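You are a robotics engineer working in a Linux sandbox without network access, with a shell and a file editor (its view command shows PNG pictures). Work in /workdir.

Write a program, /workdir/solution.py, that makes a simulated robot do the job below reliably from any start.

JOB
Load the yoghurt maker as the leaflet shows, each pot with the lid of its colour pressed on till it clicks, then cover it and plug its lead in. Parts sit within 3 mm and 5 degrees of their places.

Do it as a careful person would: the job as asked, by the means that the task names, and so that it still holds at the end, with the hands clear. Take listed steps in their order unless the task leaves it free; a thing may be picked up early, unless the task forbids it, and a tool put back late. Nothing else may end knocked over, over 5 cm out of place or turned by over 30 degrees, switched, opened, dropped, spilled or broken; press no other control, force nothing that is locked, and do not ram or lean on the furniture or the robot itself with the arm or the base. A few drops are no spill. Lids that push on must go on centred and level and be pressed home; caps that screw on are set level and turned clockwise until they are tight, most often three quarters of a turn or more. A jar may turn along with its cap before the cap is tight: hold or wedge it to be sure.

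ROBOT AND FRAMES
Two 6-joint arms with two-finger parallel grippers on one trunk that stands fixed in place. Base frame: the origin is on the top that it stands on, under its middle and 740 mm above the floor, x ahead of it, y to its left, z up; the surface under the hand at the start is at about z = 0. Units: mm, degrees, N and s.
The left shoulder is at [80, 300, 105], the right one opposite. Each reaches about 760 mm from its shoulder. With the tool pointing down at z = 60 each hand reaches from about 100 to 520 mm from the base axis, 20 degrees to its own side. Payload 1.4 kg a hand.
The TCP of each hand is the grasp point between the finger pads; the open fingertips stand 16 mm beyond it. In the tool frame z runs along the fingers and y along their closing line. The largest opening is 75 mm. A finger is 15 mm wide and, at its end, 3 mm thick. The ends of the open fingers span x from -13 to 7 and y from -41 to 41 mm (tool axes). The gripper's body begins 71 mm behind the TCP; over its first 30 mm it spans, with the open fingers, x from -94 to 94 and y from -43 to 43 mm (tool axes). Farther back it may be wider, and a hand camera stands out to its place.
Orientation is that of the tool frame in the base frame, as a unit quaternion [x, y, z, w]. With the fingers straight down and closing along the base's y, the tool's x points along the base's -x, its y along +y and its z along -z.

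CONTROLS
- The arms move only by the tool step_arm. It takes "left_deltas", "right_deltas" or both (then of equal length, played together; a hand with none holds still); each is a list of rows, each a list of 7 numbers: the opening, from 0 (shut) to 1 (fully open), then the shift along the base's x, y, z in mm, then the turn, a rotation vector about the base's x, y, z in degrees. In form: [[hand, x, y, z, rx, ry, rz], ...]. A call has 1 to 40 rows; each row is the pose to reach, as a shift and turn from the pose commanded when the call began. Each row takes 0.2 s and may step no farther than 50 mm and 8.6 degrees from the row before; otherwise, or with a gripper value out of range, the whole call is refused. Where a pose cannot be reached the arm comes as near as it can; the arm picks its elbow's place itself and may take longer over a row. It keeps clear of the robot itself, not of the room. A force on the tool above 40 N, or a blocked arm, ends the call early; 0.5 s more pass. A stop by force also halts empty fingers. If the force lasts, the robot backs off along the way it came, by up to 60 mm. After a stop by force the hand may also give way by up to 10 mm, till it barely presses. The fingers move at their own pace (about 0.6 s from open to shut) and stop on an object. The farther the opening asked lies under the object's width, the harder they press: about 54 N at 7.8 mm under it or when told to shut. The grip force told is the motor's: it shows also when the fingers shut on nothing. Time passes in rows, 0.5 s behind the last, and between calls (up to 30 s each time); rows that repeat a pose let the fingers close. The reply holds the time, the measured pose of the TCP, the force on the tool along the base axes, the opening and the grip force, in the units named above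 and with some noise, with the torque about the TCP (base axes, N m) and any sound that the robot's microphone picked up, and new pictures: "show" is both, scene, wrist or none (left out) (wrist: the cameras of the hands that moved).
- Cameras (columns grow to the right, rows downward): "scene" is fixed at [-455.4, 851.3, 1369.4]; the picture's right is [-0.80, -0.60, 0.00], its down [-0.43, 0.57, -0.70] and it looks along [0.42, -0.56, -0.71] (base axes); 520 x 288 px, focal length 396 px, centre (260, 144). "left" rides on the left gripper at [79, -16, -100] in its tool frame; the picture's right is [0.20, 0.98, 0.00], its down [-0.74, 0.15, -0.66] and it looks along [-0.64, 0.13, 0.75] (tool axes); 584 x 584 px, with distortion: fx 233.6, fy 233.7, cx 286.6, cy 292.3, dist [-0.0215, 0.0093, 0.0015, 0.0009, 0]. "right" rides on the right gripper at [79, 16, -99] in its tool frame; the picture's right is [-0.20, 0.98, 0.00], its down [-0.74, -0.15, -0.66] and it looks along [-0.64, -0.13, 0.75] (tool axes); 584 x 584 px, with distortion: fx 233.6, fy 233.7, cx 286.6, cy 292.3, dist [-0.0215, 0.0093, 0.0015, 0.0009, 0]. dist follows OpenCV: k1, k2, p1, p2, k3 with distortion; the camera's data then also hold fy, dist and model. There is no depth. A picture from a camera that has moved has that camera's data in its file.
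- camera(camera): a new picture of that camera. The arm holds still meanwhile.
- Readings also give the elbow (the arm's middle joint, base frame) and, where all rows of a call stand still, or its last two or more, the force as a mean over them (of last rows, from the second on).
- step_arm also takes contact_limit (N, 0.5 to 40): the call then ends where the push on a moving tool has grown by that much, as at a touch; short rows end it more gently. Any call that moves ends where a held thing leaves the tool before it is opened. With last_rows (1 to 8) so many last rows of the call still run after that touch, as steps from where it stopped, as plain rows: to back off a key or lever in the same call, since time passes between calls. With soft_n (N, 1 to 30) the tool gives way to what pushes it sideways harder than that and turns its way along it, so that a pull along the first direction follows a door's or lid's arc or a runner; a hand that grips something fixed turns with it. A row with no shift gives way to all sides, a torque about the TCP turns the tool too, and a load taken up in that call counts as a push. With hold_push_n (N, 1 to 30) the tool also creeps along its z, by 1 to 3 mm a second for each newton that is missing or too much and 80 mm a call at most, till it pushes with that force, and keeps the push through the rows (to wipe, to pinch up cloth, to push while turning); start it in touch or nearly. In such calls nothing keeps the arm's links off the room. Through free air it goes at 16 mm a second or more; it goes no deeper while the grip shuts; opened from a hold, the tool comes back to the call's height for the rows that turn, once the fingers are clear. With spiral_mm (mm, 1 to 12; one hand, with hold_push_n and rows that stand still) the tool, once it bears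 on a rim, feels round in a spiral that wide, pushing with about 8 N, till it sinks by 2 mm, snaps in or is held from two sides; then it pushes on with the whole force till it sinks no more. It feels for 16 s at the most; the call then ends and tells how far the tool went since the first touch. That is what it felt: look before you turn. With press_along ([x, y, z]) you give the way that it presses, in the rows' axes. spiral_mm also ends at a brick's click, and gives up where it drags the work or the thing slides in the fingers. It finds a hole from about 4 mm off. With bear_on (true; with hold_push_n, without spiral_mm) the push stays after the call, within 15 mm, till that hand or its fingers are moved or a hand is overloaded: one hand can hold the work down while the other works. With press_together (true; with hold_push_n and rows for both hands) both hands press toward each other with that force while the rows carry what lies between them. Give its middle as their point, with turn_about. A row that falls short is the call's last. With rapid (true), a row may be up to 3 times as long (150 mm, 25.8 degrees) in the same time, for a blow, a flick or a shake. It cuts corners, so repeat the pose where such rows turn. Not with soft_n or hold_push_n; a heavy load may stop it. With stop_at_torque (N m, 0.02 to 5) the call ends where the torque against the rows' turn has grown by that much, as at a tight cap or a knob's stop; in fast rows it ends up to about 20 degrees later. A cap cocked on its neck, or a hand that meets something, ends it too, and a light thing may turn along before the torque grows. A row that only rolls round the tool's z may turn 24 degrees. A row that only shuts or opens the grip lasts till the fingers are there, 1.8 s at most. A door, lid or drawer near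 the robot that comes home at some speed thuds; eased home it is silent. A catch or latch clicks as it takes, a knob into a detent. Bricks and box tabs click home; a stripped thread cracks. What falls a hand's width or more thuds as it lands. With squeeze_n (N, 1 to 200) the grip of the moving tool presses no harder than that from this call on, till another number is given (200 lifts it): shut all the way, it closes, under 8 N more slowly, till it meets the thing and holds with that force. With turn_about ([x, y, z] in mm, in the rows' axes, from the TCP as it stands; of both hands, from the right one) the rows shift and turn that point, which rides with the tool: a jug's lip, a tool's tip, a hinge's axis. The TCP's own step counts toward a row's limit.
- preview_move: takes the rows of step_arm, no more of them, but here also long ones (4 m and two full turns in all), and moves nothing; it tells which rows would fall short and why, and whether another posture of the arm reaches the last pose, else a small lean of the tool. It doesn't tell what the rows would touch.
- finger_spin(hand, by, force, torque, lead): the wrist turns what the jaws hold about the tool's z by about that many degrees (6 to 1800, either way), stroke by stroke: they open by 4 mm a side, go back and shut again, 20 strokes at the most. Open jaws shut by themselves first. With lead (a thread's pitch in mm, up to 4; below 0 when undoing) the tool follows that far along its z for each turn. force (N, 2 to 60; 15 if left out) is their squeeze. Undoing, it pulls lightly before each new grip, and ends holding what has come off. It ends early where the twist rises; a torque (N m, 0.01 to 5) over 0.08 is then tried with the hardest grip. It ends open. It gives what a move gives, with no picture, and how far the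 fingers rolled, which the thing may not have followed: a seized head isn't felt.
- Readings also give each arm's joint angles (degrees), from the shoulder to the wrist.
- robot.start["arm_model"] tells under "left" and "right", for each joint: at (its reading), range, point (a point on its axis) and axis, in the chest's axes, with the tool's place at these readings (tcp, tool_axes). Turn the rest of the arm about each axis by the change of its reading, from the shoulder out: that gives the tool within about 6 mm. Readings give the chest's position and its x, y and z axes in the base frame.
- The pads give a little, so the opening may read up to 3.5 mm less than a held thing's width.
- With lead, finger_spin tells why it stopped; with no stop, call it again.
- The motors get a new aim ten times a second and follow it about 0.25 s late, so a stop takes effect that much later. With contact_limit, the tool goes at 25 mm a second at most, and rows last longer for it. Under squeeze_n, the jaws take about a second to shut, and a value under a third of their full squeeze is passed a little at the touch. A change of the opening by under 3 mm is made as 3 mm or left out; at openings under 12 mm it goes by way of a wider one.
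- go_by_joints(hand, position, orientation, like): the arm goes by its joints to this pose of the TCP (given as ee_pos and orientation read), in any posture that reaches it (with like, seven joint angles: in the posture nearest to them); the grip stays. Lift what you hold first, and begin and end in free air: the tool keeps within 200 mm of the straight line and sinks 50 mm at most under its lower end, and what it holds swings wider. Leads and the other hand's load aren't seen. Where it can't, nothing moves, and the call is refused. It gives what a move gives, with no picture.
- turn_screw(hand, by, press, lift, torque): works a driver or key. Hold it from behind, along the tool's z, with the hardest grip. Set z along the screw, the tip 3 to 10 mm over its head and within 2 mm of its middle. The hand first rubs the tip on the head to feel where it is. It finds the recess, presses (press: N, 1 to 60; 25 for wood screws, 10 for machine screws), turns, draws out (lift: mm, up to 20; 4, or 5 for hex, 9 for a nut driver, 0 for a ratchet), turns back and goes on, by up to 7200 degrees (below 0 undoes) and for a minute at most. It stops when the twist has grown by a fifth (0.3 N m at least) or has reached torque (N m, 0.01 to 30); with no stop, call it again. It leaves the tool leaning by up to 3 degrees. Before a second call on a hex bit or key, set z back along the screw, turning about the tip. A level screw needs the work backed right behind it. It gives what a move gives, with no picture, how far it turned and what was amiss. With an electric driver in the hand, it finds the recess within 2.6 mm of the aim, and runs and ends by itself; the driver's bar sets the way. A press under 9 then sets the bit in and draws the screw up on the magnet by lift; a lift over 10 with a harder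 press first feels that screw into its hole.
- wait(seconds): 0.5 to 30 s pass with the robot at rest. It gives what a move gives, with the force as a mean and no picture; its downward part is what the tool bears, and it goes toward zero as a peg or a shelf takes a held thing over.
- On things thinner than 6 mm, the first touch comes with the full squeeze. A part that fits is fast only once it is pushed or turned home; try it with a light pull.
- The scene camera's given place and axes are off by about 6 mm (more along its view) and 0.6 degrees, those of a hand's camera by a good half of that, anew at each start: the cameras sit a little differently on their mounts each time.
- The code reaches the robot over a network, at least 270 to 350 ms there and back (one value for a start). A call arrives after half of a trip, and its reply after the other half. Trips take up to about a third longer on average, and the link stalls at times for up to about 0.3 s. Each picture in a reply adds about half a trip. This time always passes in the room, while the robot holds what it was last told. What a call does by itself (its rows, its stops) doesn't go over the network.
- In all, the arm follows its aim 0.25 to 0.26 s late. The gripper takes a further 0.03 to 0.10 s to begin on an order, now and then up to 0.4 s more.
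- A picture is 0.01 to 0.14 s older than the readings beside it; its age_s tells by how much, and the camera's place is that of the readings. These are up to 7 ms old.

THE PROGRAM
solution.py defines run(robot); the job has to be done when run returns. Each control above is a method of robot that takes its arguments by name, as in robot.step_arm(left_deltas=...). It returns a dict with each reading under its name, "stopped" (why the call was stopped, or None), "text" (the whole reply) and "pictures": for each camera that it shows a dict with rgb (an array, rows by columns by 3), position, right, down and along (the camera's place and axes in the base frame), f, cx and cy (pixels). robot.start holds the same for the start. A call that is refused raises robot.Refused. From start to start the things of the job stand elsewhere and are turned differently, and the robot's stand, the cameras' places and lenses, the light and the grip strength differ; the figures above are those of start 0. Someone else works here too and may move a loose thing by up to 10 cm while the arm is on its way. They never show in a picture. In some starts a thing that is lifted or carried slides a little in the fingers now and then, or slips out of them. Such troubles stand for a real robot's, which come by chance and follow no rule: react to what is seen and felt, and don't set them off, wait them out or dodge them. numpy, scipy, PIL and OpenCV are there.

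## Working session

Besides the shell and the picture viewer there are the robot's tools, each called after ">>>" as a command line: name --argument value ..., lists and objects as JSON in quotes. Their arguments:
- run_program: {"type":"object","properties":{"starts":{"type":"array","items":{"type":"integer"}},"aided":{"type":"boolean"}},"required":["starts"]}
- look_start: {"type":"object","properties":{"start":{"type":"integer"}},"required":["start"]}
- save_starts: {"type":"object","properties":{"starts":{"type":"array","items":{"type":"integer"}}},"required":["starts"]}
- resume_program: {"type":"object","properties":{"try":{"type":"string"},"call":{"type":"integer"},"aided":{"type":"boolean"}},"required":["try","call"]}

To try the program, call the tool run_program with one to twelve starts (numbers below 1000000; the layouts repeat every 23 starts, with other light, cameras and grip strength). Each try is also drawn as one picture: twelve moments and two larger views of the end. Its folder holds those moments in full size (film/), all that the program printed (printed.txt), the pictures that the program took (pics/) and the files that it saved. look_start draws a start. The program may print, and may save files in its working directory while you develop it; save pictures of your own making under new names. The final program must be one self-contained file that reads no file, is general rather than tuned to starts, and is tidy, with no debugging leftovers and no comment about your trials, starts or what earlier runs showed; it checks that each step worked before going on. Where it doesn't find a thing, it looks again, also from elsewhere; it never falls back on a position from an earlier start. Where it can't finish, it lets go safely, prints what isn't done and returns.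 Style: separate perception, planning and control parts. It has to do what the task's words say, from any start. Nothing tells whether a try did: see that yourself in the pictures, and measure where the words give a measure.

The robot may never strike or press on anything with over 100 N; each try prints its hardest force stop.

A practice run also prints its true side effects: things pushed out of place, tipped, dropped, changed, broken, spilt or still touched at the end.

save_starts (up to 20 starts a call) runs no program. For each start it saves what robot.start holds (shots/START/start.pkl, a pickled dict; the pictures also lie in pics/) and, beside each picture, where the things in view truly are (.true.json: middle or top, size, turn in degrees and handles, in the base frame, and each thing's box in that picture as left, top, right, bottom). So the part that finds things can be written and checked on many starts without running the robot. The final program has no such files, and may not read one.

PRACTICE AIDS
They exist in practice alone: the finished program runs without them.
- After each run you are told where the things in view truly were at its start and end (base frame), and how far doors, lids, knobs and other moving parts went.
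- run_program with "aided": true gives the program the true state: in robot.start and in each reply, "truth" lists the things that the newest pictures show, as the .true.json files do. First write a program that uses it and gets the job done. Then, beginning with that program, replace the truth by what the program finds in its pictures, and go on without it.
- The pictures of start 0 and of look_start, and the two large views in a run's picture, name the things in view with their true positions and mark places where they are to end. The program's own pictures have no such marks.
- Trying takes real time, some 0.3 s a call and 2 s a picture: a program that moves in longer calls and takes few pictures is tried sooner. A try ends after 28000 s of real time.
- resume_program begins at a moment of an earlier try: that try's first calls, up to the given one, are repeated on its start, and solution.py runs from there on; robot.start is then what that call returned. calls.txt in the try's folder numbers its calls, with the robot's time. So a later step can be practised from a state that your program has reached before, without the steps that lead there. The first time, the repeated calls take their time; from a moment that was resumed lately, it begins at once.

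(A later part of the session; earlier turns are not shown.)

```bash
cd /workdir; cat src/60* src/65*
```

```text
# =============================================================================
# Planning: the room that a hand needs
# =============================================================================

MAST = [(0, 0, 56, 48), (0, 0, 30, 900)]        # upright cylinders: x, y, radius, top
MAST_GUARD = [(0, 0, 56, 62), (0, 0, 42, 900)]  # what the robot keeps hands out of
JOINT_MARGIN, LEAST_GAP, LEEWAY = 4.0, 1.5, 25.0


def hand_balls(arm, opening):
    """Balls (x, y, z, radius) in the tool frame that trace the fingers, the body, the wrist and the camera."""
    z, far, near, thick = np.transpose([
        (16, -6.5, 6.5, 2.5), (8, -12, 7, 3.5), (0, -18, 8, 4.5), (-8, -24, 8.5, 5.5), (-16, -31, 9, 7), (-24, -38, 9.5, 9.5),
        (-32, -47, 10, 12), (-40, -59, 10.5, 15), (-46, -72, 10.5, 17), (-52, -93, 11, 20), (-71, -93, 11, 21.5)])
    fingers = [np.c_[x, side * (opening / 2 + y), z, 0 * z]
               for x in np.linspace(far, near, 4) for y in (0 * z, thick) for side in (1, -1)]
    body = list(product((-94, -42, 11), (-43, 0, 43), (-58, -101), (0,)))
    return np.vstack(fingers + [body, (-44, 0, -135, 35), (-44, 0, -175, 35), (84, 17 * arm.linkage.side, -105, 21)])


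def load_balls(load):
    """Points round the foot of a held thing, in the tool frame. The wide cover may swing a good deal lower."""
    if load is None:
        return np.zeros((0, 4))
    swing = max(25.0, lean(inverse(load.pose) @ DOWN) - 20) if load.kind == "cover" else 0.0
    return np.c_[apply(load.pose, rings((RADIUS[load.kind],), -swing)), np.zeros(16)]


def gaps(poses, balls, solids):
    """For each upright cylinder, how near the balls come to it in these tool poses."""
    solids = np.array(solids, float)
    if not len(poses) or not len(balls):
        return np.full(len(solids), np.inf)
    points = np.vstack([apply(pose, balls[:, :3]) for pose in poses])[:, None]
    aside = np.hypot(points[..., 0] - solids[:, 0], points[..., 1] - solids[:, 1]) - solids[:, 2]
    above = points[..., 2] - solids[:, 3]
    distance = np.where((aside > 0) & (above > 0), np.hypot(aside, above), np.maximum(aside, above))
    return (distance - np.tile(balls[:, 3], len(poses))[:, None]).min(0)


def arm_rods(linkage, joints):
    """Rods (end, end, radius) round an arm's base plate, shoulder and upper arm, which the robot keeps hands out of."""
    shoulder = linkage.frames(joints)[0]
    joint, elbow = apply(shoulder, [(0, 0, 0), (0, 0, linkage.UPPER)])
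    return [(linkage.base + (0, -77, 26), linkage.base + (0, 77, 26), 45), (linkage.base + (0, 0, 85), joint, 54),
            (joint, elbow, 48)]


def rod_gap(points, sizes, start, end, radius):
    along = np.clip((points - start) @ (end - start) / length(end - start) ** 2, 0, 1)
    return (np.linalg.norm(points - start - np.outer(along, end - start), axis=1) - sizes).min() - radius


@dataclass
class Shaft:
    """The way up from a working pose to the height of travel."""
    pose: np.ndarray
    offsets: tuple = ((0.0,) * 6,)      # shifts and turns of the pose, by growing height
    cost: float = 0.0
    opening: float = FULL_OPENING       # of the fingers, for which there is room in it

    def at(self, height):
        offsets = np.transpose(self.offsets)
        change = [np.interp(height, offsets[2], values) for values in offsets]
        return moved(self.pose, np.r_[change[:2], height, change[3:]])

    @property
    def height(self):
        return self.offsets[-1][2]

    @property
    def top(self):
        return self.at(self.height)

    def between(self, start, end):
        """Poses from one height to another."""
        return [self.at(height) for height in np.linspace(start, end, 2 + int(abs(end - start) / 20))]


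def shaft_over(arm, pose, balls, ceiling, margin=JOINT_MARGIN, leeway=0.0):
    """Straight up till all balls are over the ceiling, or None if there is no way.

    Where the joints' range ends, the hand leans outwards by up to the leeway, and is drawn in.
    """
    calibration, inward = arm.calibration, unit(bearing(arm.linkage.base - pose[:3, 3]))
    rise = max(0.0, ceiling - (apply(pose, balls[:, :3])[:, 2] - balls[:, 3]).min())
    offsets, pull, tilt, strain = [], 0.0, 0.0, calibration.strain(pose)
    for height in np.linspace(0, rise, 1 + math.ceil(rise / 12)):
        while True:
            offset = np.r_[height * UP + pull * inward, tilt * np.cross(UP, inward)]
            there = moved(pose, offset)
            if calibration.room(there) >= margin and calibration.strain(there) <= strain:
                break
            if tilt + 1 <= min(leeway, height / 5):
                tilt += 1
            elif pull + 4 <= 1.4 * height:
                pull += 4
            else:
                return None
        offsets.append(offset)
    return Shaft(pose, tuple(offsets))


def stance(arm, swing, radius, z, tilt):
    """A pose that faces away from the arm's foot."""
    return hand_pose(arm.linkage.base + radius * unit(swing) + z * UP, swing, tilt)


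def rest_pose(arm):
    return stance(arm, -60 * arm.linkage.side, 190, 175, 3)


class Space:
    """Finds free ways for one hand among the things of a scene, while the other arm rests."""

    def __init__(self, scene, arms):
        self.scene, self.arms = scene, arms
        self.shunned = []       # moves that have turned out not to work

    @property
    def ceiling(self):
        """The height over which hands and loads travel."""
        return max([118.0] + [solid[3] + 22 for solid in self.scene.solids()])

    def body_gap(self, arm, poses, balls):
        """How near the hand comes to the mast and the arms' feet, and the arm to the mast, as the robot reckons it."""
        resting = [rod for other in self.arms if other is not arm
                   for rod in arm_rods(other.linkage, other.linkage.joints(rest_pose(other)))]
        found = [99.0]
        for pose in poses:
            wrist = apply(pose, -Linkage.TOOL) * [1, 1, 0]
            found.append(rod_gap(np.zeros((1, 3)), MAST_GUARD[1][2], arm.linkage.base, wrist, 25))
            if pose[0, 3] < 310:
                joints = arm.calibration.joints(pose)
                read = arm.linkage.forward(joints)
                points = apply(read, balls[:, :3])
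                found += [rod_gap(points, 0.4 * balls[:, 3], *rod) for rod in resting + arm_rods(arm.linkage, joints)]
                found.append(gaps([read], balls, MAST_GUARD).min())
        return min(found)

    def failures(self, arm, pose, opening):
        """How often a grip like this one has turned out not to work."""
        changes = (difference(pose, move.pick.pose) for move in self.shunned if (move.arm, move.pick.opening) == (arm, opening))
        return sum(length(change[:3]) < 15 and length(change[3:]) < 7 for change in changes)

    def best_shaft(self, arm, choices, opening, without=(), load=None, floor=0.0, leeway=0.0, give=0.0):
        """Of (cost, pose) choices, the shaft that costs least once tight spots count too; None if all are blocked.

        The hand must also have room where it gives way downwards under a push.
        """
        hand, carried, ceiling = hand_balls(arm, opening), load_balls(load), self.ceiling
        solids = self.scene.solids(without) + MAST + [(0, 0, 9999, floor)]
        best = None
        for cost, pose in sorted(choices, key=lambda choice: choice[0]):
            if best and cost >= best.cost:
                break
            shaft = shaft_over(arm, pose, np.vstack([hand, carried]), ceiling, leeway=leeway)
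            if shaft is None:
                continue
            poses = [moved(pose, offset) for offset in shaft.offsets]
            drawn_in = [pose for pose, offset in zip(poses, shaft.offsets) if offset[:2].any()]
            free = np.minimum(gaps(poses + [raised(pose, -give)], hand, solids), gaps(drawn_in, carried, solids) - 4)
            body = self.body_gap(arm, poses, hand) if free.min() >= LEAST_GAP else 0.0
            if body >= LEAST_GAP:
                tightness = (np.maximum(1 - free / 12, 0) ** 2).sum() + 2 * max(0.0, 1 - body / 25) ** 2
                stretch = arm.calibration.strain(pose) + max(0.0, 1 - arm.calibration.room(pose) / 20)
                shaft.opening = opening
                shaft.cost = (cost + 3 * tightness + 2 * stretch + length(shaft.offsets[-1][:2]) / 40
                              + 6 * self.failures(arm, pose, opening))
                best = min(best or shaft, shaft, key=lambda shaft: shaft.cost)
        return best

    def way_up(self, arm, balls):
        """From where the tool is to the height of travel. A load is kept level if that can be done."""
        margin = min(1.0, arm.calibration.room(arm.tool))
        for leeway in (0, 3, 8, LEEWAY) if arm.load else (LEEWAY,):
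            shaft = shaft_over(arm, arm.tool, balls, self.ceiling, margin, leeway)
            if shaft:
                return shaft.between(0, shaft.height)
        return line(arm.tool, raised(arm.tool, 50))

    def route(self, arm, end, opening, load=None):
        """Up, round the arm's foot where nothing is in the way, and on to a pose at the height of travel."""
        balls = np.vstack([hand_balls(arm, opening), load_balls(load)])
        base, up = arm.linkage.base, self.way_up(arm, balls)
        start, solids = up[-1], self.scene.solids() + MAST
        least_room = min(1.0, arm.calibration.room(start), arm.calibration.room(end)) - 1

        def free(poses):
            return np.r_[gaps(poses, balls, solids), self.body_gap(arm, poses, balls)]

        @cache
        def is_open(one, other, wanted, slack):
            path = sweep(base, stops[one], stops[other])
            return (min(map(arm.calibration.room, path)) > least_room - slack
                    and (free(path) > np.minimum(at_ends - 3, wanted)).all())

        at_ends, (stops, detours) = free([start, end]), self.detours(arm, start, end)
        for demands, detour in product(((10.0, 0.0), (10.0, 2.0), (1.0, 2.0)), detours):
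            legs = list(zip([0, *detour], [*detour, 1]))
            if all(is_open(*leg, *demands) for leg in legs):
                return up + [pose for one, other in legs for pose in sweep(base, stops[one], stops[other])]
        raise Trouble(f"the {arm.name} hand finds no free way")

    @staticmethod
    def detours(arm, start, end):
        """Poses to pass through, beginning with start and end, and lists of their numbers to try in turn."""
        base, stops = arm.linkage.base, [start, end]
        swings, radii = zip(*((bearing(pose[:3, 3] - base), apart(pose[:3, 3], base)) for pose in stops))

        def numbered(poses):
            stops.extend(poses)
            return list(range(len(stops) - len(poses), len(stops)))

        def beside(pose, swing, radius):
            steps = [(other - radius) * unit(swing) for other in (min(*radii, 450), 300, 210)]
            return [shift(*step) @ pose for step in steps + [90 * unit(angle) for angle in (0, 50, -50)]]

        leaving, arriving = (numbered(beside(*one)) for one in zip((start, end), swings, radii))
        height, tilt = max(start[2, 3], end[2, 3]), (lean(start @ DOWN) + lean(end @ DOWN)) / 2
        middles = numbered([stance(arm, np.mean(swings), radius, height, tilt) for radius in (np.mean(radii), 300, 210)])
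        direct = [[]] if apart(start[:3, 3], end[:3, 3]) < 80 else []
        pairs = sorted(product(leaving, arriving), key=sum)
        return stops, (direct + [list(pair) for pair in zip(leaving[:3], arriving)] + [[middle] for middle in middles]
                       + [[one, *middle, other] for middle in [[]] + [[one] for one in middles] for one, other in pairs])

# =============================================================================
# Planning: grips and moves
# =============================================================================

@dataclass
class Grip:
    height: float       # over the thing's foot
    width: float
    approach: float     # the opening on the way to it
    release: float      # the opening that lets it go
    fitting_tilt: float  # the most that the hand may lean when it fits the thing into the maker


GRIPS = {"pot": Grip(39, 53.3, 75, 64, 35), "lid": Grip(12.5, 54.4, 75, 66, 45), "cover": Grip(77, 31, 60, 55, 45),
         "plug": Grip(10, 18.9, 45, 40, 5), "maker": Grip(36, 20.7, 40, 40, 10)}
TILTS = (15, 10, 20, 5, 25, 0, 30, 35, 40, 45, 50, 55, 60, 64, 68, 72)
TIP = 16.0              # from the TCP to the fingers' ends
WEB = 36.0              # from the maker's middle to the wall between two wells
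PLUG_FORCE, DRAG_FORCE = 30.0, 7.0
EASY_COST, STAGE_COST, DRAG_COST = 8.0, 2.0, 9.0


def grip_pose(kind, tilt):
    """The tool in the frame of a thing that it grips, heading along x. A level hand holds by its very tips."""
    level = max(0.0, tilt - 55) / 20
    return hand_pose((GRIPS[kind].height + 4 * level) * UP, 0, tilt) @ shift(0, 0, -9 - 4 * level)


@dataclass
class Move:
    """What to do with a thing next: "fit" it into the maker, "stage" it nearer, or "drag" it into reach."""
    action: str
    arm: object
    thing: Thing
    pick: Shaft
    goal: np.ndarray
    cost: float


def cheapest(moves):
    return min(filter(None, moves), key=lambda move: move.cost, default=None)


class Planner(Space):
    """Chooses arms, grips and places."""

    def shun(self, move):
        self.shunned.append(move)

    def nearest_arm(self, place):
        return min(self.arms, key=lambda arm: apart(arm.linkage.base, place))

    def site(self, arm, place, grip, opening, **options):
        """The best shaft to a round thing's place, from any side."""
        outward, step = bearing(place - arm.linkage.base), 5 if apart(place, arm.linkage.base) < 160 else 15
        choices = [(abs(aside) / 45, standing(place, outward + aside) @ grip) for aside in range(-90, 91, step)]
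        return self.best_shaft(arm, choices, opening, **options)

    def drop_site(self, arm, load, place, without=()):
        """The best shaft down which a held thing, posed in the tool frame, gets to a place."""
        give = 7.0 if load.kind == "lid" and place[2] > DECK else 0.0
        return self.site(arm, place, inverse(load.pose), GRIPS[load.kind].release, load=load, without=without, give=give)

    def carry(self, action, arm, thing, goal, original=None):
        """The best way for one arm to take a thing to a goal in one grip, or None."""
        best, sizes = None, GRIPS[thing.kind]
        for opening, tilt in product((sizes.approach, sizes.release), TILTS):
            cost = abs(tilt - 14) / 10 + 2 * (opening < sizes.approach)
            if action == "fit" and tilt > sizes.fitting_tilt or best and cost >= best.cost:
                continue
            grip = grip_pose(thing.kind, tilt)
            pick = self.site(arm, thing.place, grip, opening, without=[original], floor=thing.place[2])
            drop = pick and self.drop_site(arm, replace(thing, pose=inverse(grip)), goal, [thing, original])
            if drop:
                best = cheapest([best, Move(action, arm, thing, pick, goal, cost + pick.cost + drop.cost)])
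        return best

    def spots(self, thing, arm):
        """Free places, the handiest for this arm and for the one at the maker first."""
        fitter = self.nearest_arm(self.scene.maker.place)

        def cost(spot):
            ranges = [apart(spot, one.linkage.base) for one in (arm, fitter)]
            return (sum(max(0, 260 - far) * 3 + max(0, far - 330) for far in ranges)
                    + 3 * max(0.0, 170 - length(spot)) + 0.2 * apart(spot, thing.place))

        spread = []
        for spot in sorted(self.scene.free_spots(thing), key=cost):
            if len(spread) < 12 and all(apart(spot, other) > 40 for other in spread):
                spread.append(spot)
        return spread

    def staging(self, arm, thing, goal):
        """A move to a free place from which the thing can be fitted."""
        fitter = self.nearest_arm(self.scene.maker.place)
        if not self.carry("stage", arm, thing, thing.place):
            return None
        for spot in self.spots(thing, arm):
            move = self.carry("stage", arm, thing, spot)
            if move and self.carry("fit", fitter, replace(thing, pose=standing(spot)), goal, thing):
                return replace(move, cost=move.cost + STAGE_COST)
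        return None

    def dragging(self, thing):
        """A move that draws a lid or the cover by the shut fingertips: nearer if it is far, or away from an arm's foot.

        The tips hook over a lid's far edge if they get there. If they only press on its top they may slide,
        so then the stroke is too short for them to slide off and flip it.
        """
        arm = self.nearest_arm(thing.place)
        outward, far = bearing(thing.place - arm.linkage.base), apart(thing.place, arm.linkage.base)
        top, outs = (HEIGHT["lid"], (36, 16, 4)) if thing.kind == "lid" else (COVER_TOP, (-34, -46, -58))

        def tips(out, *angles):
            return hand_pose(thing.place + top * UP + out * unit(outward), *angles) @ shift(0, 0, -TIP)

        if far > 400:       # with the camera out to one side
            choices = [(tilt / 10 + (outs[0] - out) / 4, tips(out, outward, tilt, roll))
                       for out, tilt, roll in product(outs, (45, 52, 58, 63), (90, -90))]
        else:
            choices = [(abs(aside) / 45 + out / 4, tips(out, outward + aside, tilt))
                       for out, tilt, aside in product((0, 6, 16), (0, 5, 10, 20), range(-60, 61, 5))]
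        pick = (far > 400 or far < 160) and self.best_shaft(arm, choices, 0, without=[thing])
        if not pick:
            return None
        out = (apply(pick.pose, TIP * UP) - thing.place) @ unit(outward)
        stroke = 24 if far < 160 else -out - 20 if 0 < out < RADIUS["lid"] else -80

        def open_part(aside):
            steps = np.outer(np.linspace(0, stroke, 11), unit(outward + aside))
            free = [gaps([shift(*step) @ pick.pose], hand_balls(arm, 0), self.scene.solids([thing])).min() > 5
                    and self.scene.has_room(thing, thing.place + step, 2) for step in steps[1:]]
            return steps[np.cumprod(free).sum()]

        way = max(map(open_part, (0, 20, -20)), key=lambda way: round(length(way)))
        return Move("drag", arm, thing, pick, thing.place + way, DRAG_COST + pick.cost) if length(way) > 15 else None

    def next_move(self, things, goal):
        """The best move for getting any of these things to a goal in the maker, or None."""
        fitter = self.nearest_arm(self.scene.maker.place)
        things = sorted(things, key=lambda thing: apart(thing.place, fitter.linkage.base))
        move = cheapest(self.carry("fit", fitter, thing, goal) for thing in things)
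        for thing in things:
            if move and move.cost < EASY_COST:
                break
            move = cheapest([move, thing.kind != "pot" and self.dragging(thing)]
                            + [self.staging(arm, thing, goal) for arm in self.arms])
        return move

    def plugging(self, plug, maker, margin, without=()):
        """The best grip for taking the plug to the socket of a maker in this pose and pushing it home, or None.

        The hand heads towards the lead, so that its camera looks down on the socket.
        The joints have to stay a margin from their limits.
        """
        seat = maker @ PLUG_SEAT
        tail, anchor = apply(seat, (-70, 0, 0)), apply(plug.pose, (-450, 0, 0))
        in_the_way = crosses_cylinder(anchor - maker[:3, 3], tail[None] - maker[:3, 3], RADIUS["maker"] + 10, 99).any()
        strain = (50 * in_the_way + max(0.0, apart(tail, anchor) - 420) / 15 + (apart(seat[:3, 3], plug.place) / 120) ** 4
                  + (wrap(bearing(seat[:, 0]) - bearing(plug.pose[:, 0])) / 90) ** 2)
        moves = []
        for arm, tilt in product(self.arms, (0, 3, GRIPS["plug"].fitting_tilt)):
            grip = turn(2, 180) @ grip_pose("plug", tilt)
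            joints = arm.calibration.joints(seat @ grip)
            room = min(arm.linkage.room(joints + arm.linkage.give(joints, PLUG_FORCE * seat[:3, 0])),
                       *(arm.calibration.room(seat @ shift(*offset) @ grip) for offset in ((0, 0, 0), (-30, 0, 25))))
            pick = room > margin and self.best_shaft(arm, [(0.0, plug.pose @ grip)], GRIPS["plug"].approach, without,
                                                     floor=plug.place[2], leeway=LEEWAY)
            if pick:
                cost = strain + pick.cost + tilt / 10 + 2 * max(0.0, 1 - room / 10)
                moves.append(Move("fit", arm, plug, pick, seat[:3, 3], cost))
        return cheapest(moves)

    def maker_turn(self, plug, reluctance):
        """By how much to turn the maker for the plug to reach its socket; not at all if that is nearly as good."""
        options = [(move.cost + abs(angle) / 90 + reluctance * bool(angle), angle)
                   for angle in range(-180, 181, 5) if abs(angle) != 5
                   for move in [self.plugging(plug, self.scene.maker.pose @ turn(2, angle), 4, self.scene.loose)] if move]
        if not options:
            raise Trouble("there is no way to get the plug into the socket")
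        return min(options)[1]

    def stroke(self, angle):
        """A grip on a wall between two wells by which the empty maker can be turned that far."""
        maker = self.scene.maker
        arm, choices = self.nearest_arm(maker.place), []
        for wall, side, tilt in product(range(0, 360, 60), (90, -90), (0, 5, 10)):
            grip = turn(2, wall) @ standing((WEB, 0, 0), side) @ grip_pose("maker", tilt)
            end = maker.pose @ turn(2, angle) @ grip
            if shaft_over(arm, end, hand_balls(arm, 40), self.ceiling):
                choices.append((tilt / 10 + 2 * max(0.0, 1 - arm.calibration.room(end) / 20), maker.pose @ grip))
        pick = self.best_shaft(arm, choices, GRIPS["maker"].approach, without=[maker])
        if pick is None:
            raise Trouble("there is no way to take hold of the maker")
        return Move("turn", arm, maker, pick, maker.place, pick.cost)

    def lookout(self, place, arm=None):
        """An arm, and a pose from which its camera has a near look at a place."""
        arm = arm or self.nearest_arm(place)
        radius = float(np.clip(apart(place, arm.linkage.base) - 70, 190, 560))
        tilt = np.interp(radius, (300, 560), (15, 48))
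        return arm, stance(arm, bearing(place - arm.linkage.base), radius, self.ceiling + 70, tilt)
```

```bash
cd /workdir; cat src/70* src/75*
```

```text
# =============================================================================
# Control: moving soft arms precisely
# =============================================================================

def read_pose(reply, name):
    pose = shift(*reply[name + "_ee_pos"])
    pose[:3, :3] = Rotation.from_quat(reply[name + "_orientation"]).as_matrix()
    return pose


def stated_mount(reply, name):
    picture = reply["pictures"][name]
    camera = shift(*picture["position"])
    camera[:3, :3] = Rotation.from_matrix(np.transpose([picture[axis] for axis in ("right", "down", "along")])).as_matrix()
    return inverse(read_pose(reply, name)) @ camera


class Arm:
    """One arm. It is told true poses, and corrects what its soft joints leave over."""
    ROW_SHIFT, ROW_TURN, ROW_ELBOW, CALL_ROWS = 46.0, 8.0, 8.0, 40
    TOUCH, BLOCKED = 5.0, 14.0

    def __init__(self, robot, name):
        self.robot, self.name = robot, name
        self.linkage = Linkage(name)
        self.calibration = Calibration(self.linkage)
        self.calibration.mount = stated_mount(robot.start, name)
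        self.note(robot.start)
        self.aim, self.asked_opening = self.read, FULL_OPENING
        self.load = None        # the held thing, posed in the tool frame
        self.snapped = False    # whether a snap was heard since this was last reset
        self.held_off = False   # whether the robot cut the last move short to keep clear of itself

    def note(self, reply):
        self.reply, self.read = reply, read_pose(reply, self.name)
        self.joints = self.linkage.joints(self.read)
        self.opening = reply[self.name + "_grip_width"]
        self.force = np.array(reply[self.name + "_ft_force"])

    @property
    def tool(self):
        return self.calibration.tool(self.joints)

    def view(self):
        """What the hand camera shows once the arm has stopped swinging."""
        for _ in range(0 if self.name in self.reply.get("pictures", {}) else 4):
            before = self.joints
            self.send([self.aim], look=True)
            if abs(self.joints - before).max() < 0.4:
                break
        return View(self.reply["pictures"][self.name], self.calibration.mount, self.tool, self.opening)

    def as_read(self, pose):
        return self.linkage.forward(self.calibration.joints(pose))

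    def deltas(self, start, aims, opening):
        return {self.name + "_deltas": [[opening / FULL_OPENING, *map(float, difference(start, aim))] for aim in aims]}

    def may_follow(self, path, opening):
        """Whether the robot would find the arm clear of itself all along a path of true poses."""
        reply = self.robot.preview_move(**self.deltas(self.aim, map(self.as_read, path), opening))
        return "would meet" not in reply["text"]

    def send(self, aims, look=False):
        """Play aims as rows; slowly with the cover, which swings easily."""
        poses, pace = [self.aim], 0.4 if self.load and self.load.kind == "cover" else 1.0
        for aim in aims:
            bend = abs(self.linkage.joints(aim)[2] - self.linkage.joints(poses[-1])[2])
            poses += line(poses[-1], aim, pace * self.ROW_SHIFT, pace * self.ROW_TURN, bend / (pace * self.ROW_ELBOW))
        for first in range(1, len(poses), self.CALL_ROWS):
            part = poses[first:first + self.CALL_ROWS]
            self.note(self.robot.step_arm(**self.deltas(poses[first - 1], part, self.asked_opening),
                                          show="wrist" if look else "none"))
            text, stopped = self.reply["text"], self.reply["stopped"]
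            self.snapped |= bool(re.search(r"heard.*(snap|click)", text))
            self.held_off = "would meet" in text
            fell_short = re.search(rf"out of reach[^(]*\b{len(part)}\b", text)
            self.aim = self.read if stopped or self.held_off or fell_short else part[-1]
            if stopped:
                raise Trouble(f"the {self.name} arm was stopped")
            if self.held_off:
                return

    def follow(self, path):
        """Move through true poses, leaving the joints' lag as it comes."""
        aims = [self.as_read(pose) for pose in path]
        for _ in range(4):
            self.send(aims + aims[-1:])
            miss = difference(self.read, aims[-1])
            if length(miss[:3]) < 24 and length(miss[3:]) < 6:
                return
            nearest = int(np.argmin([length(difference(self.read, aim)[:3]) for aim in aims]))
            self.aim, aims = self.read, aims[nearest + 2:] or aims[-1:]
        raise Trouble(f"the {self.name} hand does not get to where it should")

    def nudge(self, pose):
        """Move straight to a true pose nearby, keeping up the lead that the aim has now."""
        change = difference(self.read, self.as_read(pose))
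        if length(change[3:]) < 0.9:
            change[3:] = 0
        aim = moved(self.aim, change)
        self.send(line(self.aim, aim, 12) + [aim])

    def settle(self, pose, within=0.7, rise=4.0, tries=5):
        """Nudge the tool until the readings put it straight over or under the pose."""
        for _ in range(tries):
            miss = difference(self.tool, pose)
            if length(miss[:2]) < within and abs(miss[2]) < rise and length(miss[3:]) < 1.3:
                return
            self.nudge(raised(pose, -miss[2]) if abs(miss[2]) < rise else pose)
            if self.force[2] > self.BLOCKED + 6:
                raise Trouble(f"the {self.name} hand met something")

    def sink(self, shaft, beyond=0.0):
        """Feel down a shaft to its foot, or that much beyond. Returns the height at which the tool stopped."""
        for _ in range(40):
            height = self.tool[2, 3] - shaft.pose[2, 3]
            if height < 0.8 - beyond or self.force[2] > (self.TOUCH if height < 6 else self.BLOCKED):
                break
            self.nudge(shaft.at(max(height - np.clip(height / 2, 2.5, 6), -beyond)))
            if self.held_off:
                break
        return self.tool[2, 3] - shaft.pose[2, 3]

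    def lead(self):
        """How far the motors' aim is ahead of the joints."""
        return self.linkage.joints(self.aim) - self.joints

    def short_of(self, goal, way):
        return float((goal[:3, 3] - self.tool[:3, 3]) @ way)

    def bear(self, goal, way, force, lead):
        """Push along a way with a force beyond that of the given lead, keeping in line with the goal."""
        joints = self.calibration.joints(shift(*(-self.short_of(goal, way) * way)) @ goal)
        aim = self.linkage.forward(joints + lead + self.linkage.give(joints, force * way))
        self.send(line(self.aim, aim, 6) + [aim] * 2)

    def set_opening(self, opening):
        self.asked_opening = opening
        self.send([self.aim] * 3)

    def holds(self, kind):
        return self.asked_opening == 0 and abs(self.opening - GRIPS[kind].width) < 4


# =============================================================================
# Control: handling things
# =============================================================================

class Handler:
    """Takes things and sets them down, checking each move by eye and by feel."""

    def __init__(self, arms, scene, planner):
        self.arms, self.scene, self.planner = arms, scene, planner
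        self.way_back = None    # the shaft from which the held thing came
        self.maker_slid = 0.0   # how far the plug has pushed the maker

    def go(self, arm, end, then=()):
        opening = arm.opening if arm.load else arm.asked_opening
        arm.follow(self.planner.route(arm, end, opening, arm.load) + list(then))

    def park(self, arm):
        if apart(arm.tool[:3, 3], rest_pose(arm)[:3, 3]) > 30:
            self.go(arm, rest_pose(arm))

    def travel(self, arm, end, opening=None, then=()):
        """Go to a pose at the height of travel, with the other arm out of the way, and look."""
        for other in self.arms:
            if other is not arm:
                self.park(other)
        if opening is not None:
            arm.asked_opening = opening
        self.go(arm, end, then)
        return arm.view()

    def descend(self, arm, shaft, height, opening=None):
        return self.travel(arm, shaft.top, opening, shaft.between(shaft.height, min(height, shaft.height)))

    def look_at(self, place, arm=None):
        view = self.travel(*self.planner.lookout(place, arm), FULL_OPENING)
        self.scene.take_in(view)
        self.scene.review(view, place)

    def inspect(self, move):
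        """Hover over a thing and measure it and its neighbours. False if it is not there."""
        arm, opening = move.arm, move.pick.opening or FULL_OPENING
        over = shaft_over(arm, move.pick.top, hand_balls(arm, opening), self.planner.ceiling, 0, LEEWAY) or move.pick
        view = self.travel(arm, over.top, opening)
        self.scene.take_in(view)
        if move.thing in self.scene.loose and self.scene.confirm(view, move.thing, 8):
            return True
        self.scene.forget(move.thing)
        return False

    def is_allowed(self, move):
        try:
            path = self.planner.route(move.arm, move.pick.top, move.pick.opening)[::-3][:30][::-1]
        except Trouble:
            return False
        return move.arm.may_follow(path + [raised(move.pick.pose, -3)], move.pick.opening)

    def vetted(self, arm, plan):
        """The best move that plan() gives, leaving out any that the robot would not let this hovering arm make."""
        for _ in range(8):
            move = plan()
            if move is None or move.arm is not arm:
                break
            if self.is_allowed(move):
                return move
            self.planner.shun(move)
        return None

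    def close_in(self, move):
        """Come down near a thing and measure it again. Returns the shaft to it."""
        arm, thing, shaft = move.arm, move.thing, move.pick
        hold, top = inverse(thing.pose) @ shaft.pose, max(0.0, thing.place[2]) + HEIGHT[thing.kind]
        near = max(top + 45 - shaft.pose[2, 3], top + 10 - (shaft.pose @ arm.calibration.mount)[2, 3])
        hidden = (move.action, thing.kind) == ("drag", "cover")     # shut fingers may hide its knob
        if not self.scene.confirm(self.descend(arm, shaft, near, shaft.opening), thing, 5) and not hidden:
            raise Trouble(f"the {thing.name} is no longer where it was")
        shaft = replace(shaft, pose=thing.pose @ hold)
        arm.settle(shaft.at(top + 22 - shaft.pose[2, 3]), within=1.0)
        return shaft

    def grip(self, arm, shaft, kind):
        """Sink to the foot of a shaft and shut the fingers on what is there."""
        if arm.sink(shaft) > 6:
            raise Trouble(f"the fingers met something on their way to the {kind}")
        arm.set_opening(0)
        if not arm.holds(kind):
            raise Trouble(f"the fingers missed the {kind}")

    def pick_up(self, move, lift=60.0):
        arm, thing = move.arm, move.thing
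        shaft = self.close_in(move)
        self.grip(arm, shaft, thing.kind)
        arm.load, self.way_back = replace(thing, pose=pose_in_hand(arm.tool, thing)), shaft
        self.scene.lifted(thing)
        arm.nudge(shaft.at(20))
        arm.follow(shaft.between(30, min(lift, shaft.height)))
        self.check_load(arm)

    def check_load(self, arm):
        """Measure how the held thing sits in the fingers. Returns the picture, and the thing in the base frame."""
        view = arm.view()
        if not arm.holds(arm.load.kind):
            raise Trouble(f"the {arm.load.name} has slipped out of the fingers")
        measure_load(view, arm.load)
        return view, replace(arm.load, pose=view.tool @ arm.load.pose)

    def let_go(self, arm, shaft):
        """Open the fingers, rise from the thing and look."""
        arm.set_opening(GRIPS[arm.load.kind].release)
        arm.load = None
        arm.nudge(raised(arm.tool, 22))
        arm.follow(shaft.between(35, max(35.0, min(65.0, shaft.height))))
        return arm.view()

    def set_down(self, arm, shaft):
        """Stand the held thing on the table at the foot of a shaft."""
        self.descend(arm, shaft, 30)
        self.check_load(arm)
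        arm.settle(shaft.at(15), within=3.0)
        if arm.sink(shaft, beyond=20) > 15:
            raise Trouble(f"something is in the way of the {arm.load.name}")
        thing = replace(arm.load, pose=arm.tool @ arm.load.pose, error=4.0)
        thing.pose = standing(thing.place * [1, 1, 0], bearing(thing.pose[:, 0]))
        self.scene.loose.append(thing)
        self.let_go(arm, shaft)

    def stage(self, move):
        """Take a thing to a free place."""
        arm = move.arm
        self.pick_up(move)
        shaft = self.planner.drop_site(arm, arm.load, move.goal)
        if shaft:
            self.travel(arm, shaft.top)
            self.scene.take_in(*self.check_load(arm))
        if not shaft or not self.scene.has_room(arm.load, move.goal):
            shaft = self.way_back
        self.set_down(arm, shaft)

    def drag(self, move):
        """Draw a thing over the table under the shut fingertips."""
        arm, thing = move.arm, move.thing
        shaft = self.close_in(move)
        lead, way = arm.lead(), (move.goal - thing.place) * [1, 1, 0]
        arm.sink(shaft, beyond=8)
        for pose in [shaft.pose] * 2 + line(shaft.pose, shift(*way) @ shaft.pose, 10):
            arm.bear(pose, -UP, DRAG_FORCE, lead)
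        arm.bear(pose, -UP, 0, lead)
        followed = 0.75 if thing.kind == "lid" else 0.3      # the tips slide on it as well
        thing.pose, thing.error = shift(*(followed * way)) @ thing.pose, 12.0
        arm.follow(line(arm.tool, raised(arm.tool, 50)))
        self.look_at(thing.place, arm)

    def find_maker_again(self, arm, held=None, doubt=5.0):
        """Measure the maker from where the hand is; if it has been moved, look for it."""
        if not self.scene.track_maker(arm.view(), held, doubt):
            raise Trouble("the maker is not where it was")

    def turn_maker(self, angle, home):
        """Turn the empty maker by one stroke, and bring it back towards its home place."""
        move = self.planner.stroke(angle)
        arm, maker = move.arm, move.thing
        self.travel(arm, move.pick.top, GRIPS["maker"].approach)
        self.find_maker_again(arm, doubt=8)
        shaft = self.planner.stroke(angle).pick
        hold = inverse(maker.pose) @ shaft.pose
        self.descend(arm, shaft, 45)
        self.find_maker_again(arm)
        shaft = replace(shaft, pose=maker.pose @ hold)
        arm.settle(shaft.at(25), within=1.0)
        self.grip(arm, shaft, "maker")
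        hold, end = inverse(maker.pose) @ arm.tool, standing((*home[:2], maker.place[2]), bearing(maker.pose[:, 0]) + angle)
        for _ in range(2):
            arm.nudge(raised(maker.pose, 4) @ hold)
        for pose in line(maker.pose, end, 20, 12):
            arm.nudge(raised(pose, 4) @ hold)
        maker.pose = standing((*(arm.tool @ inverse(hold))[:2, 3], end[2, 3]), bearing((arm.tool @ inverse(hold))[:, 0]))
        arm.follow([maker.pose @ hold])
        arm.set_opening(GRIPS["maker"].release)
        arm.follow(self.planner.way_up(arm, hand_balls(arm, arm.opening)))
        self.find_maker_again(arm, doubt=12)

    def bring(self, arm, seat, entry):
        """Carry the held thing to over its seat in the maker. Returns the shaft to the seat."""
        def plan():
            for drop in (0, 4):     # what is held low down falls the last bit
                shaft = self.planner.drop_site(arm, arm.load, apply(self.scene.maker.pose, seat + drop * UP))
                if shaft:
                    return shaft
            raise Trouble(f"there is no room to fit the {arm.load.name} in this grip")

        self.travel(arm, plan().top)
        self.find_maker_again(arm, self.check_load(arm)[1], doubt=8)
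        shaft = plan()
        self.descend(arm, shaft, entry + 12)
        return shaft

    def line_up(self, arm, shaft, seat, entry):
        """Steer the held thing by eye to the entry height straight over a seat. Returns the corrected shaft."""
        heading = bearing((shaft.pose @ arm.load.pose)[:, 0])
        for _ in range(3):
            self.find_maker_again(arm, self.check_load(arm)[1])
            shaft = replace(shaft, pose=standing(apply(self.scene.maker.pose, seat), heading) @ inverse(arm.load.pose))
            miss = difference(shaft.at(entry), arm.tool)
            arm.settle(shaft.at(entry))
            if length(miss[:2]) < 2.5 and miss[2] < 6:
                break
        return shaft

    def insert(self, arm, seat, entry, depth):
        """Lower the held thing to within a depth of its seat, feeling round for the way in if it lands on a rim.

        Returns the shaft to the seat, and the motors' lead in free air.
        """
        shaft = self.bring(arm, seat, entry)
        for x, y in ((0, 0), (0, 0), (2.5, 0), (-2.5, 0), (0, 2.5), (0, -2.5)):
            shaft = self.line_up(arm, shaft, seat + (x, y, 0), entry)
            lead, arm.snapped = arm.lead(), False
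            if arm.sink(shaft, beyond=10) < depth:
                return shaft, lead
            arm.bear(shaft.pose, -UP, 0, lead)
            arm.nudge(shaft.at(entry + 4))
        raise Trouble(f"the {arm.load.name} does not go down into its place")

    def press_home(self, arm, shaft, lead):
        """Press the held lid down till it snaps on, and ease off. False if it does not."""
        with suppress(Trouble):     # the snap may come with a stop by force
            for force in range(6, 36, 3):
                if not arm.snapped and arm.force[2] < 34:
                    arm.bear(shaft.pose, -UP, force, lead)
        arm.bear(shaft.pose, -UP, 0, lead)
        return arm.snapped

    def offer_plug(self, arm, aside):
        """Carry the held plug to just before and over the socket. Returns the tool's pose for the seated plug."""
        def before(gap, height):    # with the nose a little up, for it droops under a push
            return self.scene.maker.pose @ shift(gap, aside, height) @ PLUG_SEAT @ turn(1, -2) @ inverse(arm.load.pose)

        if self.maker_slid > 100:
            raise Trouble("the maker slides away from the plug")
        arm.follow(sweep(arm.linkage.base, arm.tool, before(PLUG_NOSE + 22, 26), 15, 4))
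        for gap, height in ((10, 14), (4, 10)):
            if not self.scene.track_socket(*self.check_load(arm)):
                raise Trouble("the socket is not to be seen")
            if lean(before(0, 0) @ DOWN) > 8:
                raise Trouble("the plug has swung round in the fingers")
            arm.settle(before(PLUG_NOSE + gap, height), within=1.2)
        arm.sink(Shaft(before(PLUG_NOSE + 3, 3.5)))
        return before(0, 0)

    def enter_socket(self, arm, seated, way, lead):
        """Lean the plug on the socket's face and slide it down into the mouth. Returns the line to push along."""
        goal = raised(seated, 3.5)
        for force in (1, 3, 6):
            arm.bear(goal, way, force, lead)
        on_face = arm.short_of(seated, way)
        for _ in range(10):
            if arm.force[2] > arm.TOUCH + 1 or arm.tool[2, 3] < seated[2, 3] - 3 or arm.short_of(seated, way) < on_face - 2:
                break
            goal = raised(goal, -1.5)
            arm.bear(goal, way, 6, lead)
        return goal, on_face

    def push_plug(self, arm, seated):
        """Push the plug in till it snaps, rocking it if need be, and ease off. False if it does not snap.

        Under a firm push the plug also bears down on the socket, which holds the maker in its place.
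        """
        way, lead, arm.snapped = -self.scene.maker.pose[:3, 0], arm.lead(), False
        goal, on_face = self.enter_socket(arm, seated, way, lead)

        def push(force, rock=(0, 0, 0)):
            """Bear on the plug, giving way to the socket in height and keeping it straight. Returns how far it went."""
            nonlocal goal
            before, down = arm.short_of(seated, way), np.interp(force, (15, 24), (0, 5))
            if not arm.snapped:
                rise = np.clip((arm.force[2] - 4 - down) / 6, -1, 1)
                goal = moved(goal, np.r_[0, 0, rise, 0.5 * difference(arm.tool, seated)[3:]])
                arm.bear(moved(goal, np.r_[0, 0, 0, self.scene.maker.pose[:3, :3] @ rock]), way, force,
                         lead + arm.linkage.give(arm.joints, -down * UP))
            return before - arm.short_of(seated, way)

        with suppress(Trouble):     # the snap may come with a stop by force
            for force in range(9, 34, 3):
                slides = push(force) > 7 and force > 15
                nose_in = arm.short_of(seated, way) < on_face - 8.5
                if slides or length(arm.force) > 35.5 or force > 21 and not nose_in:
                    break
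            for rock in ((0, 3.5, 0), (0, -3.5, 0), (0, 0, 3.5), (0, 0, -3.5)) if nose_in else ():
                if arm.short_of(seated, way) > -60:
                    push(15, rock)
                    push(min(force - 3 * slides, 30), rock)
        arm.bear(goal, way, 0, lead)
        self.note_slide((arm.tool - seated)[:3, 3] * [1, 1, 0] + (0 if arm.snapped else PLUG_NOSE / 2) * way, way)
        if not arm.snapped:
            self.pull_out(arm, goal, -way, lead)
        return arm.snapped

    def note_slide(self, slide, way):
        """Follow the maker if the plug has pushed it along."""
        if slide @ way > 5:
            self.scene.maker.pose = shift(*slide) @ self.scene.maker.pose
            self.maker_slid += length(slide)

    def pull_out(self, arm, goal, way, lead):
        """Draw a plug that has not snapped in straight back till it is clear of the socket."""
        start = arm.tool
        for force in range(4, 25, 4):
            arm.bear(goal, way, force, lead)
            if arm.short_of(start, way) < -PLUG_NOSE - 5:
                break
        arm.bear(goal, way, 0, lead)

    def recover(self):
        """After trouble: rise clear, with the fingers open unless they still hold their load."""
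        for arm in self.arms:
            if arm.load and not arm.holds(arm.load.kind):
                self.scene.hints.append(arm.tool[:3, 3] * [1, 1, 0])
                arm.load = None
            if not arm.load and arm.asked_opening == 0 and arm.opening > 3:
                arm.set_opening(min(FULL_OPENING, arm.opening + 14))
            if not arm.load or arm.load.kind != "plug":
                balls = np.vstack([hand_balls(arm, arm.opening), load_balls(arm.load)])
                arm.follow(self.planner.way_up(arm, balls))

    def put_back(self):
        """Return whatever is held to where it came from."""
        for arm in self.arms:
            if arm.load:
                self.set_down(arm, self.way_back)
```

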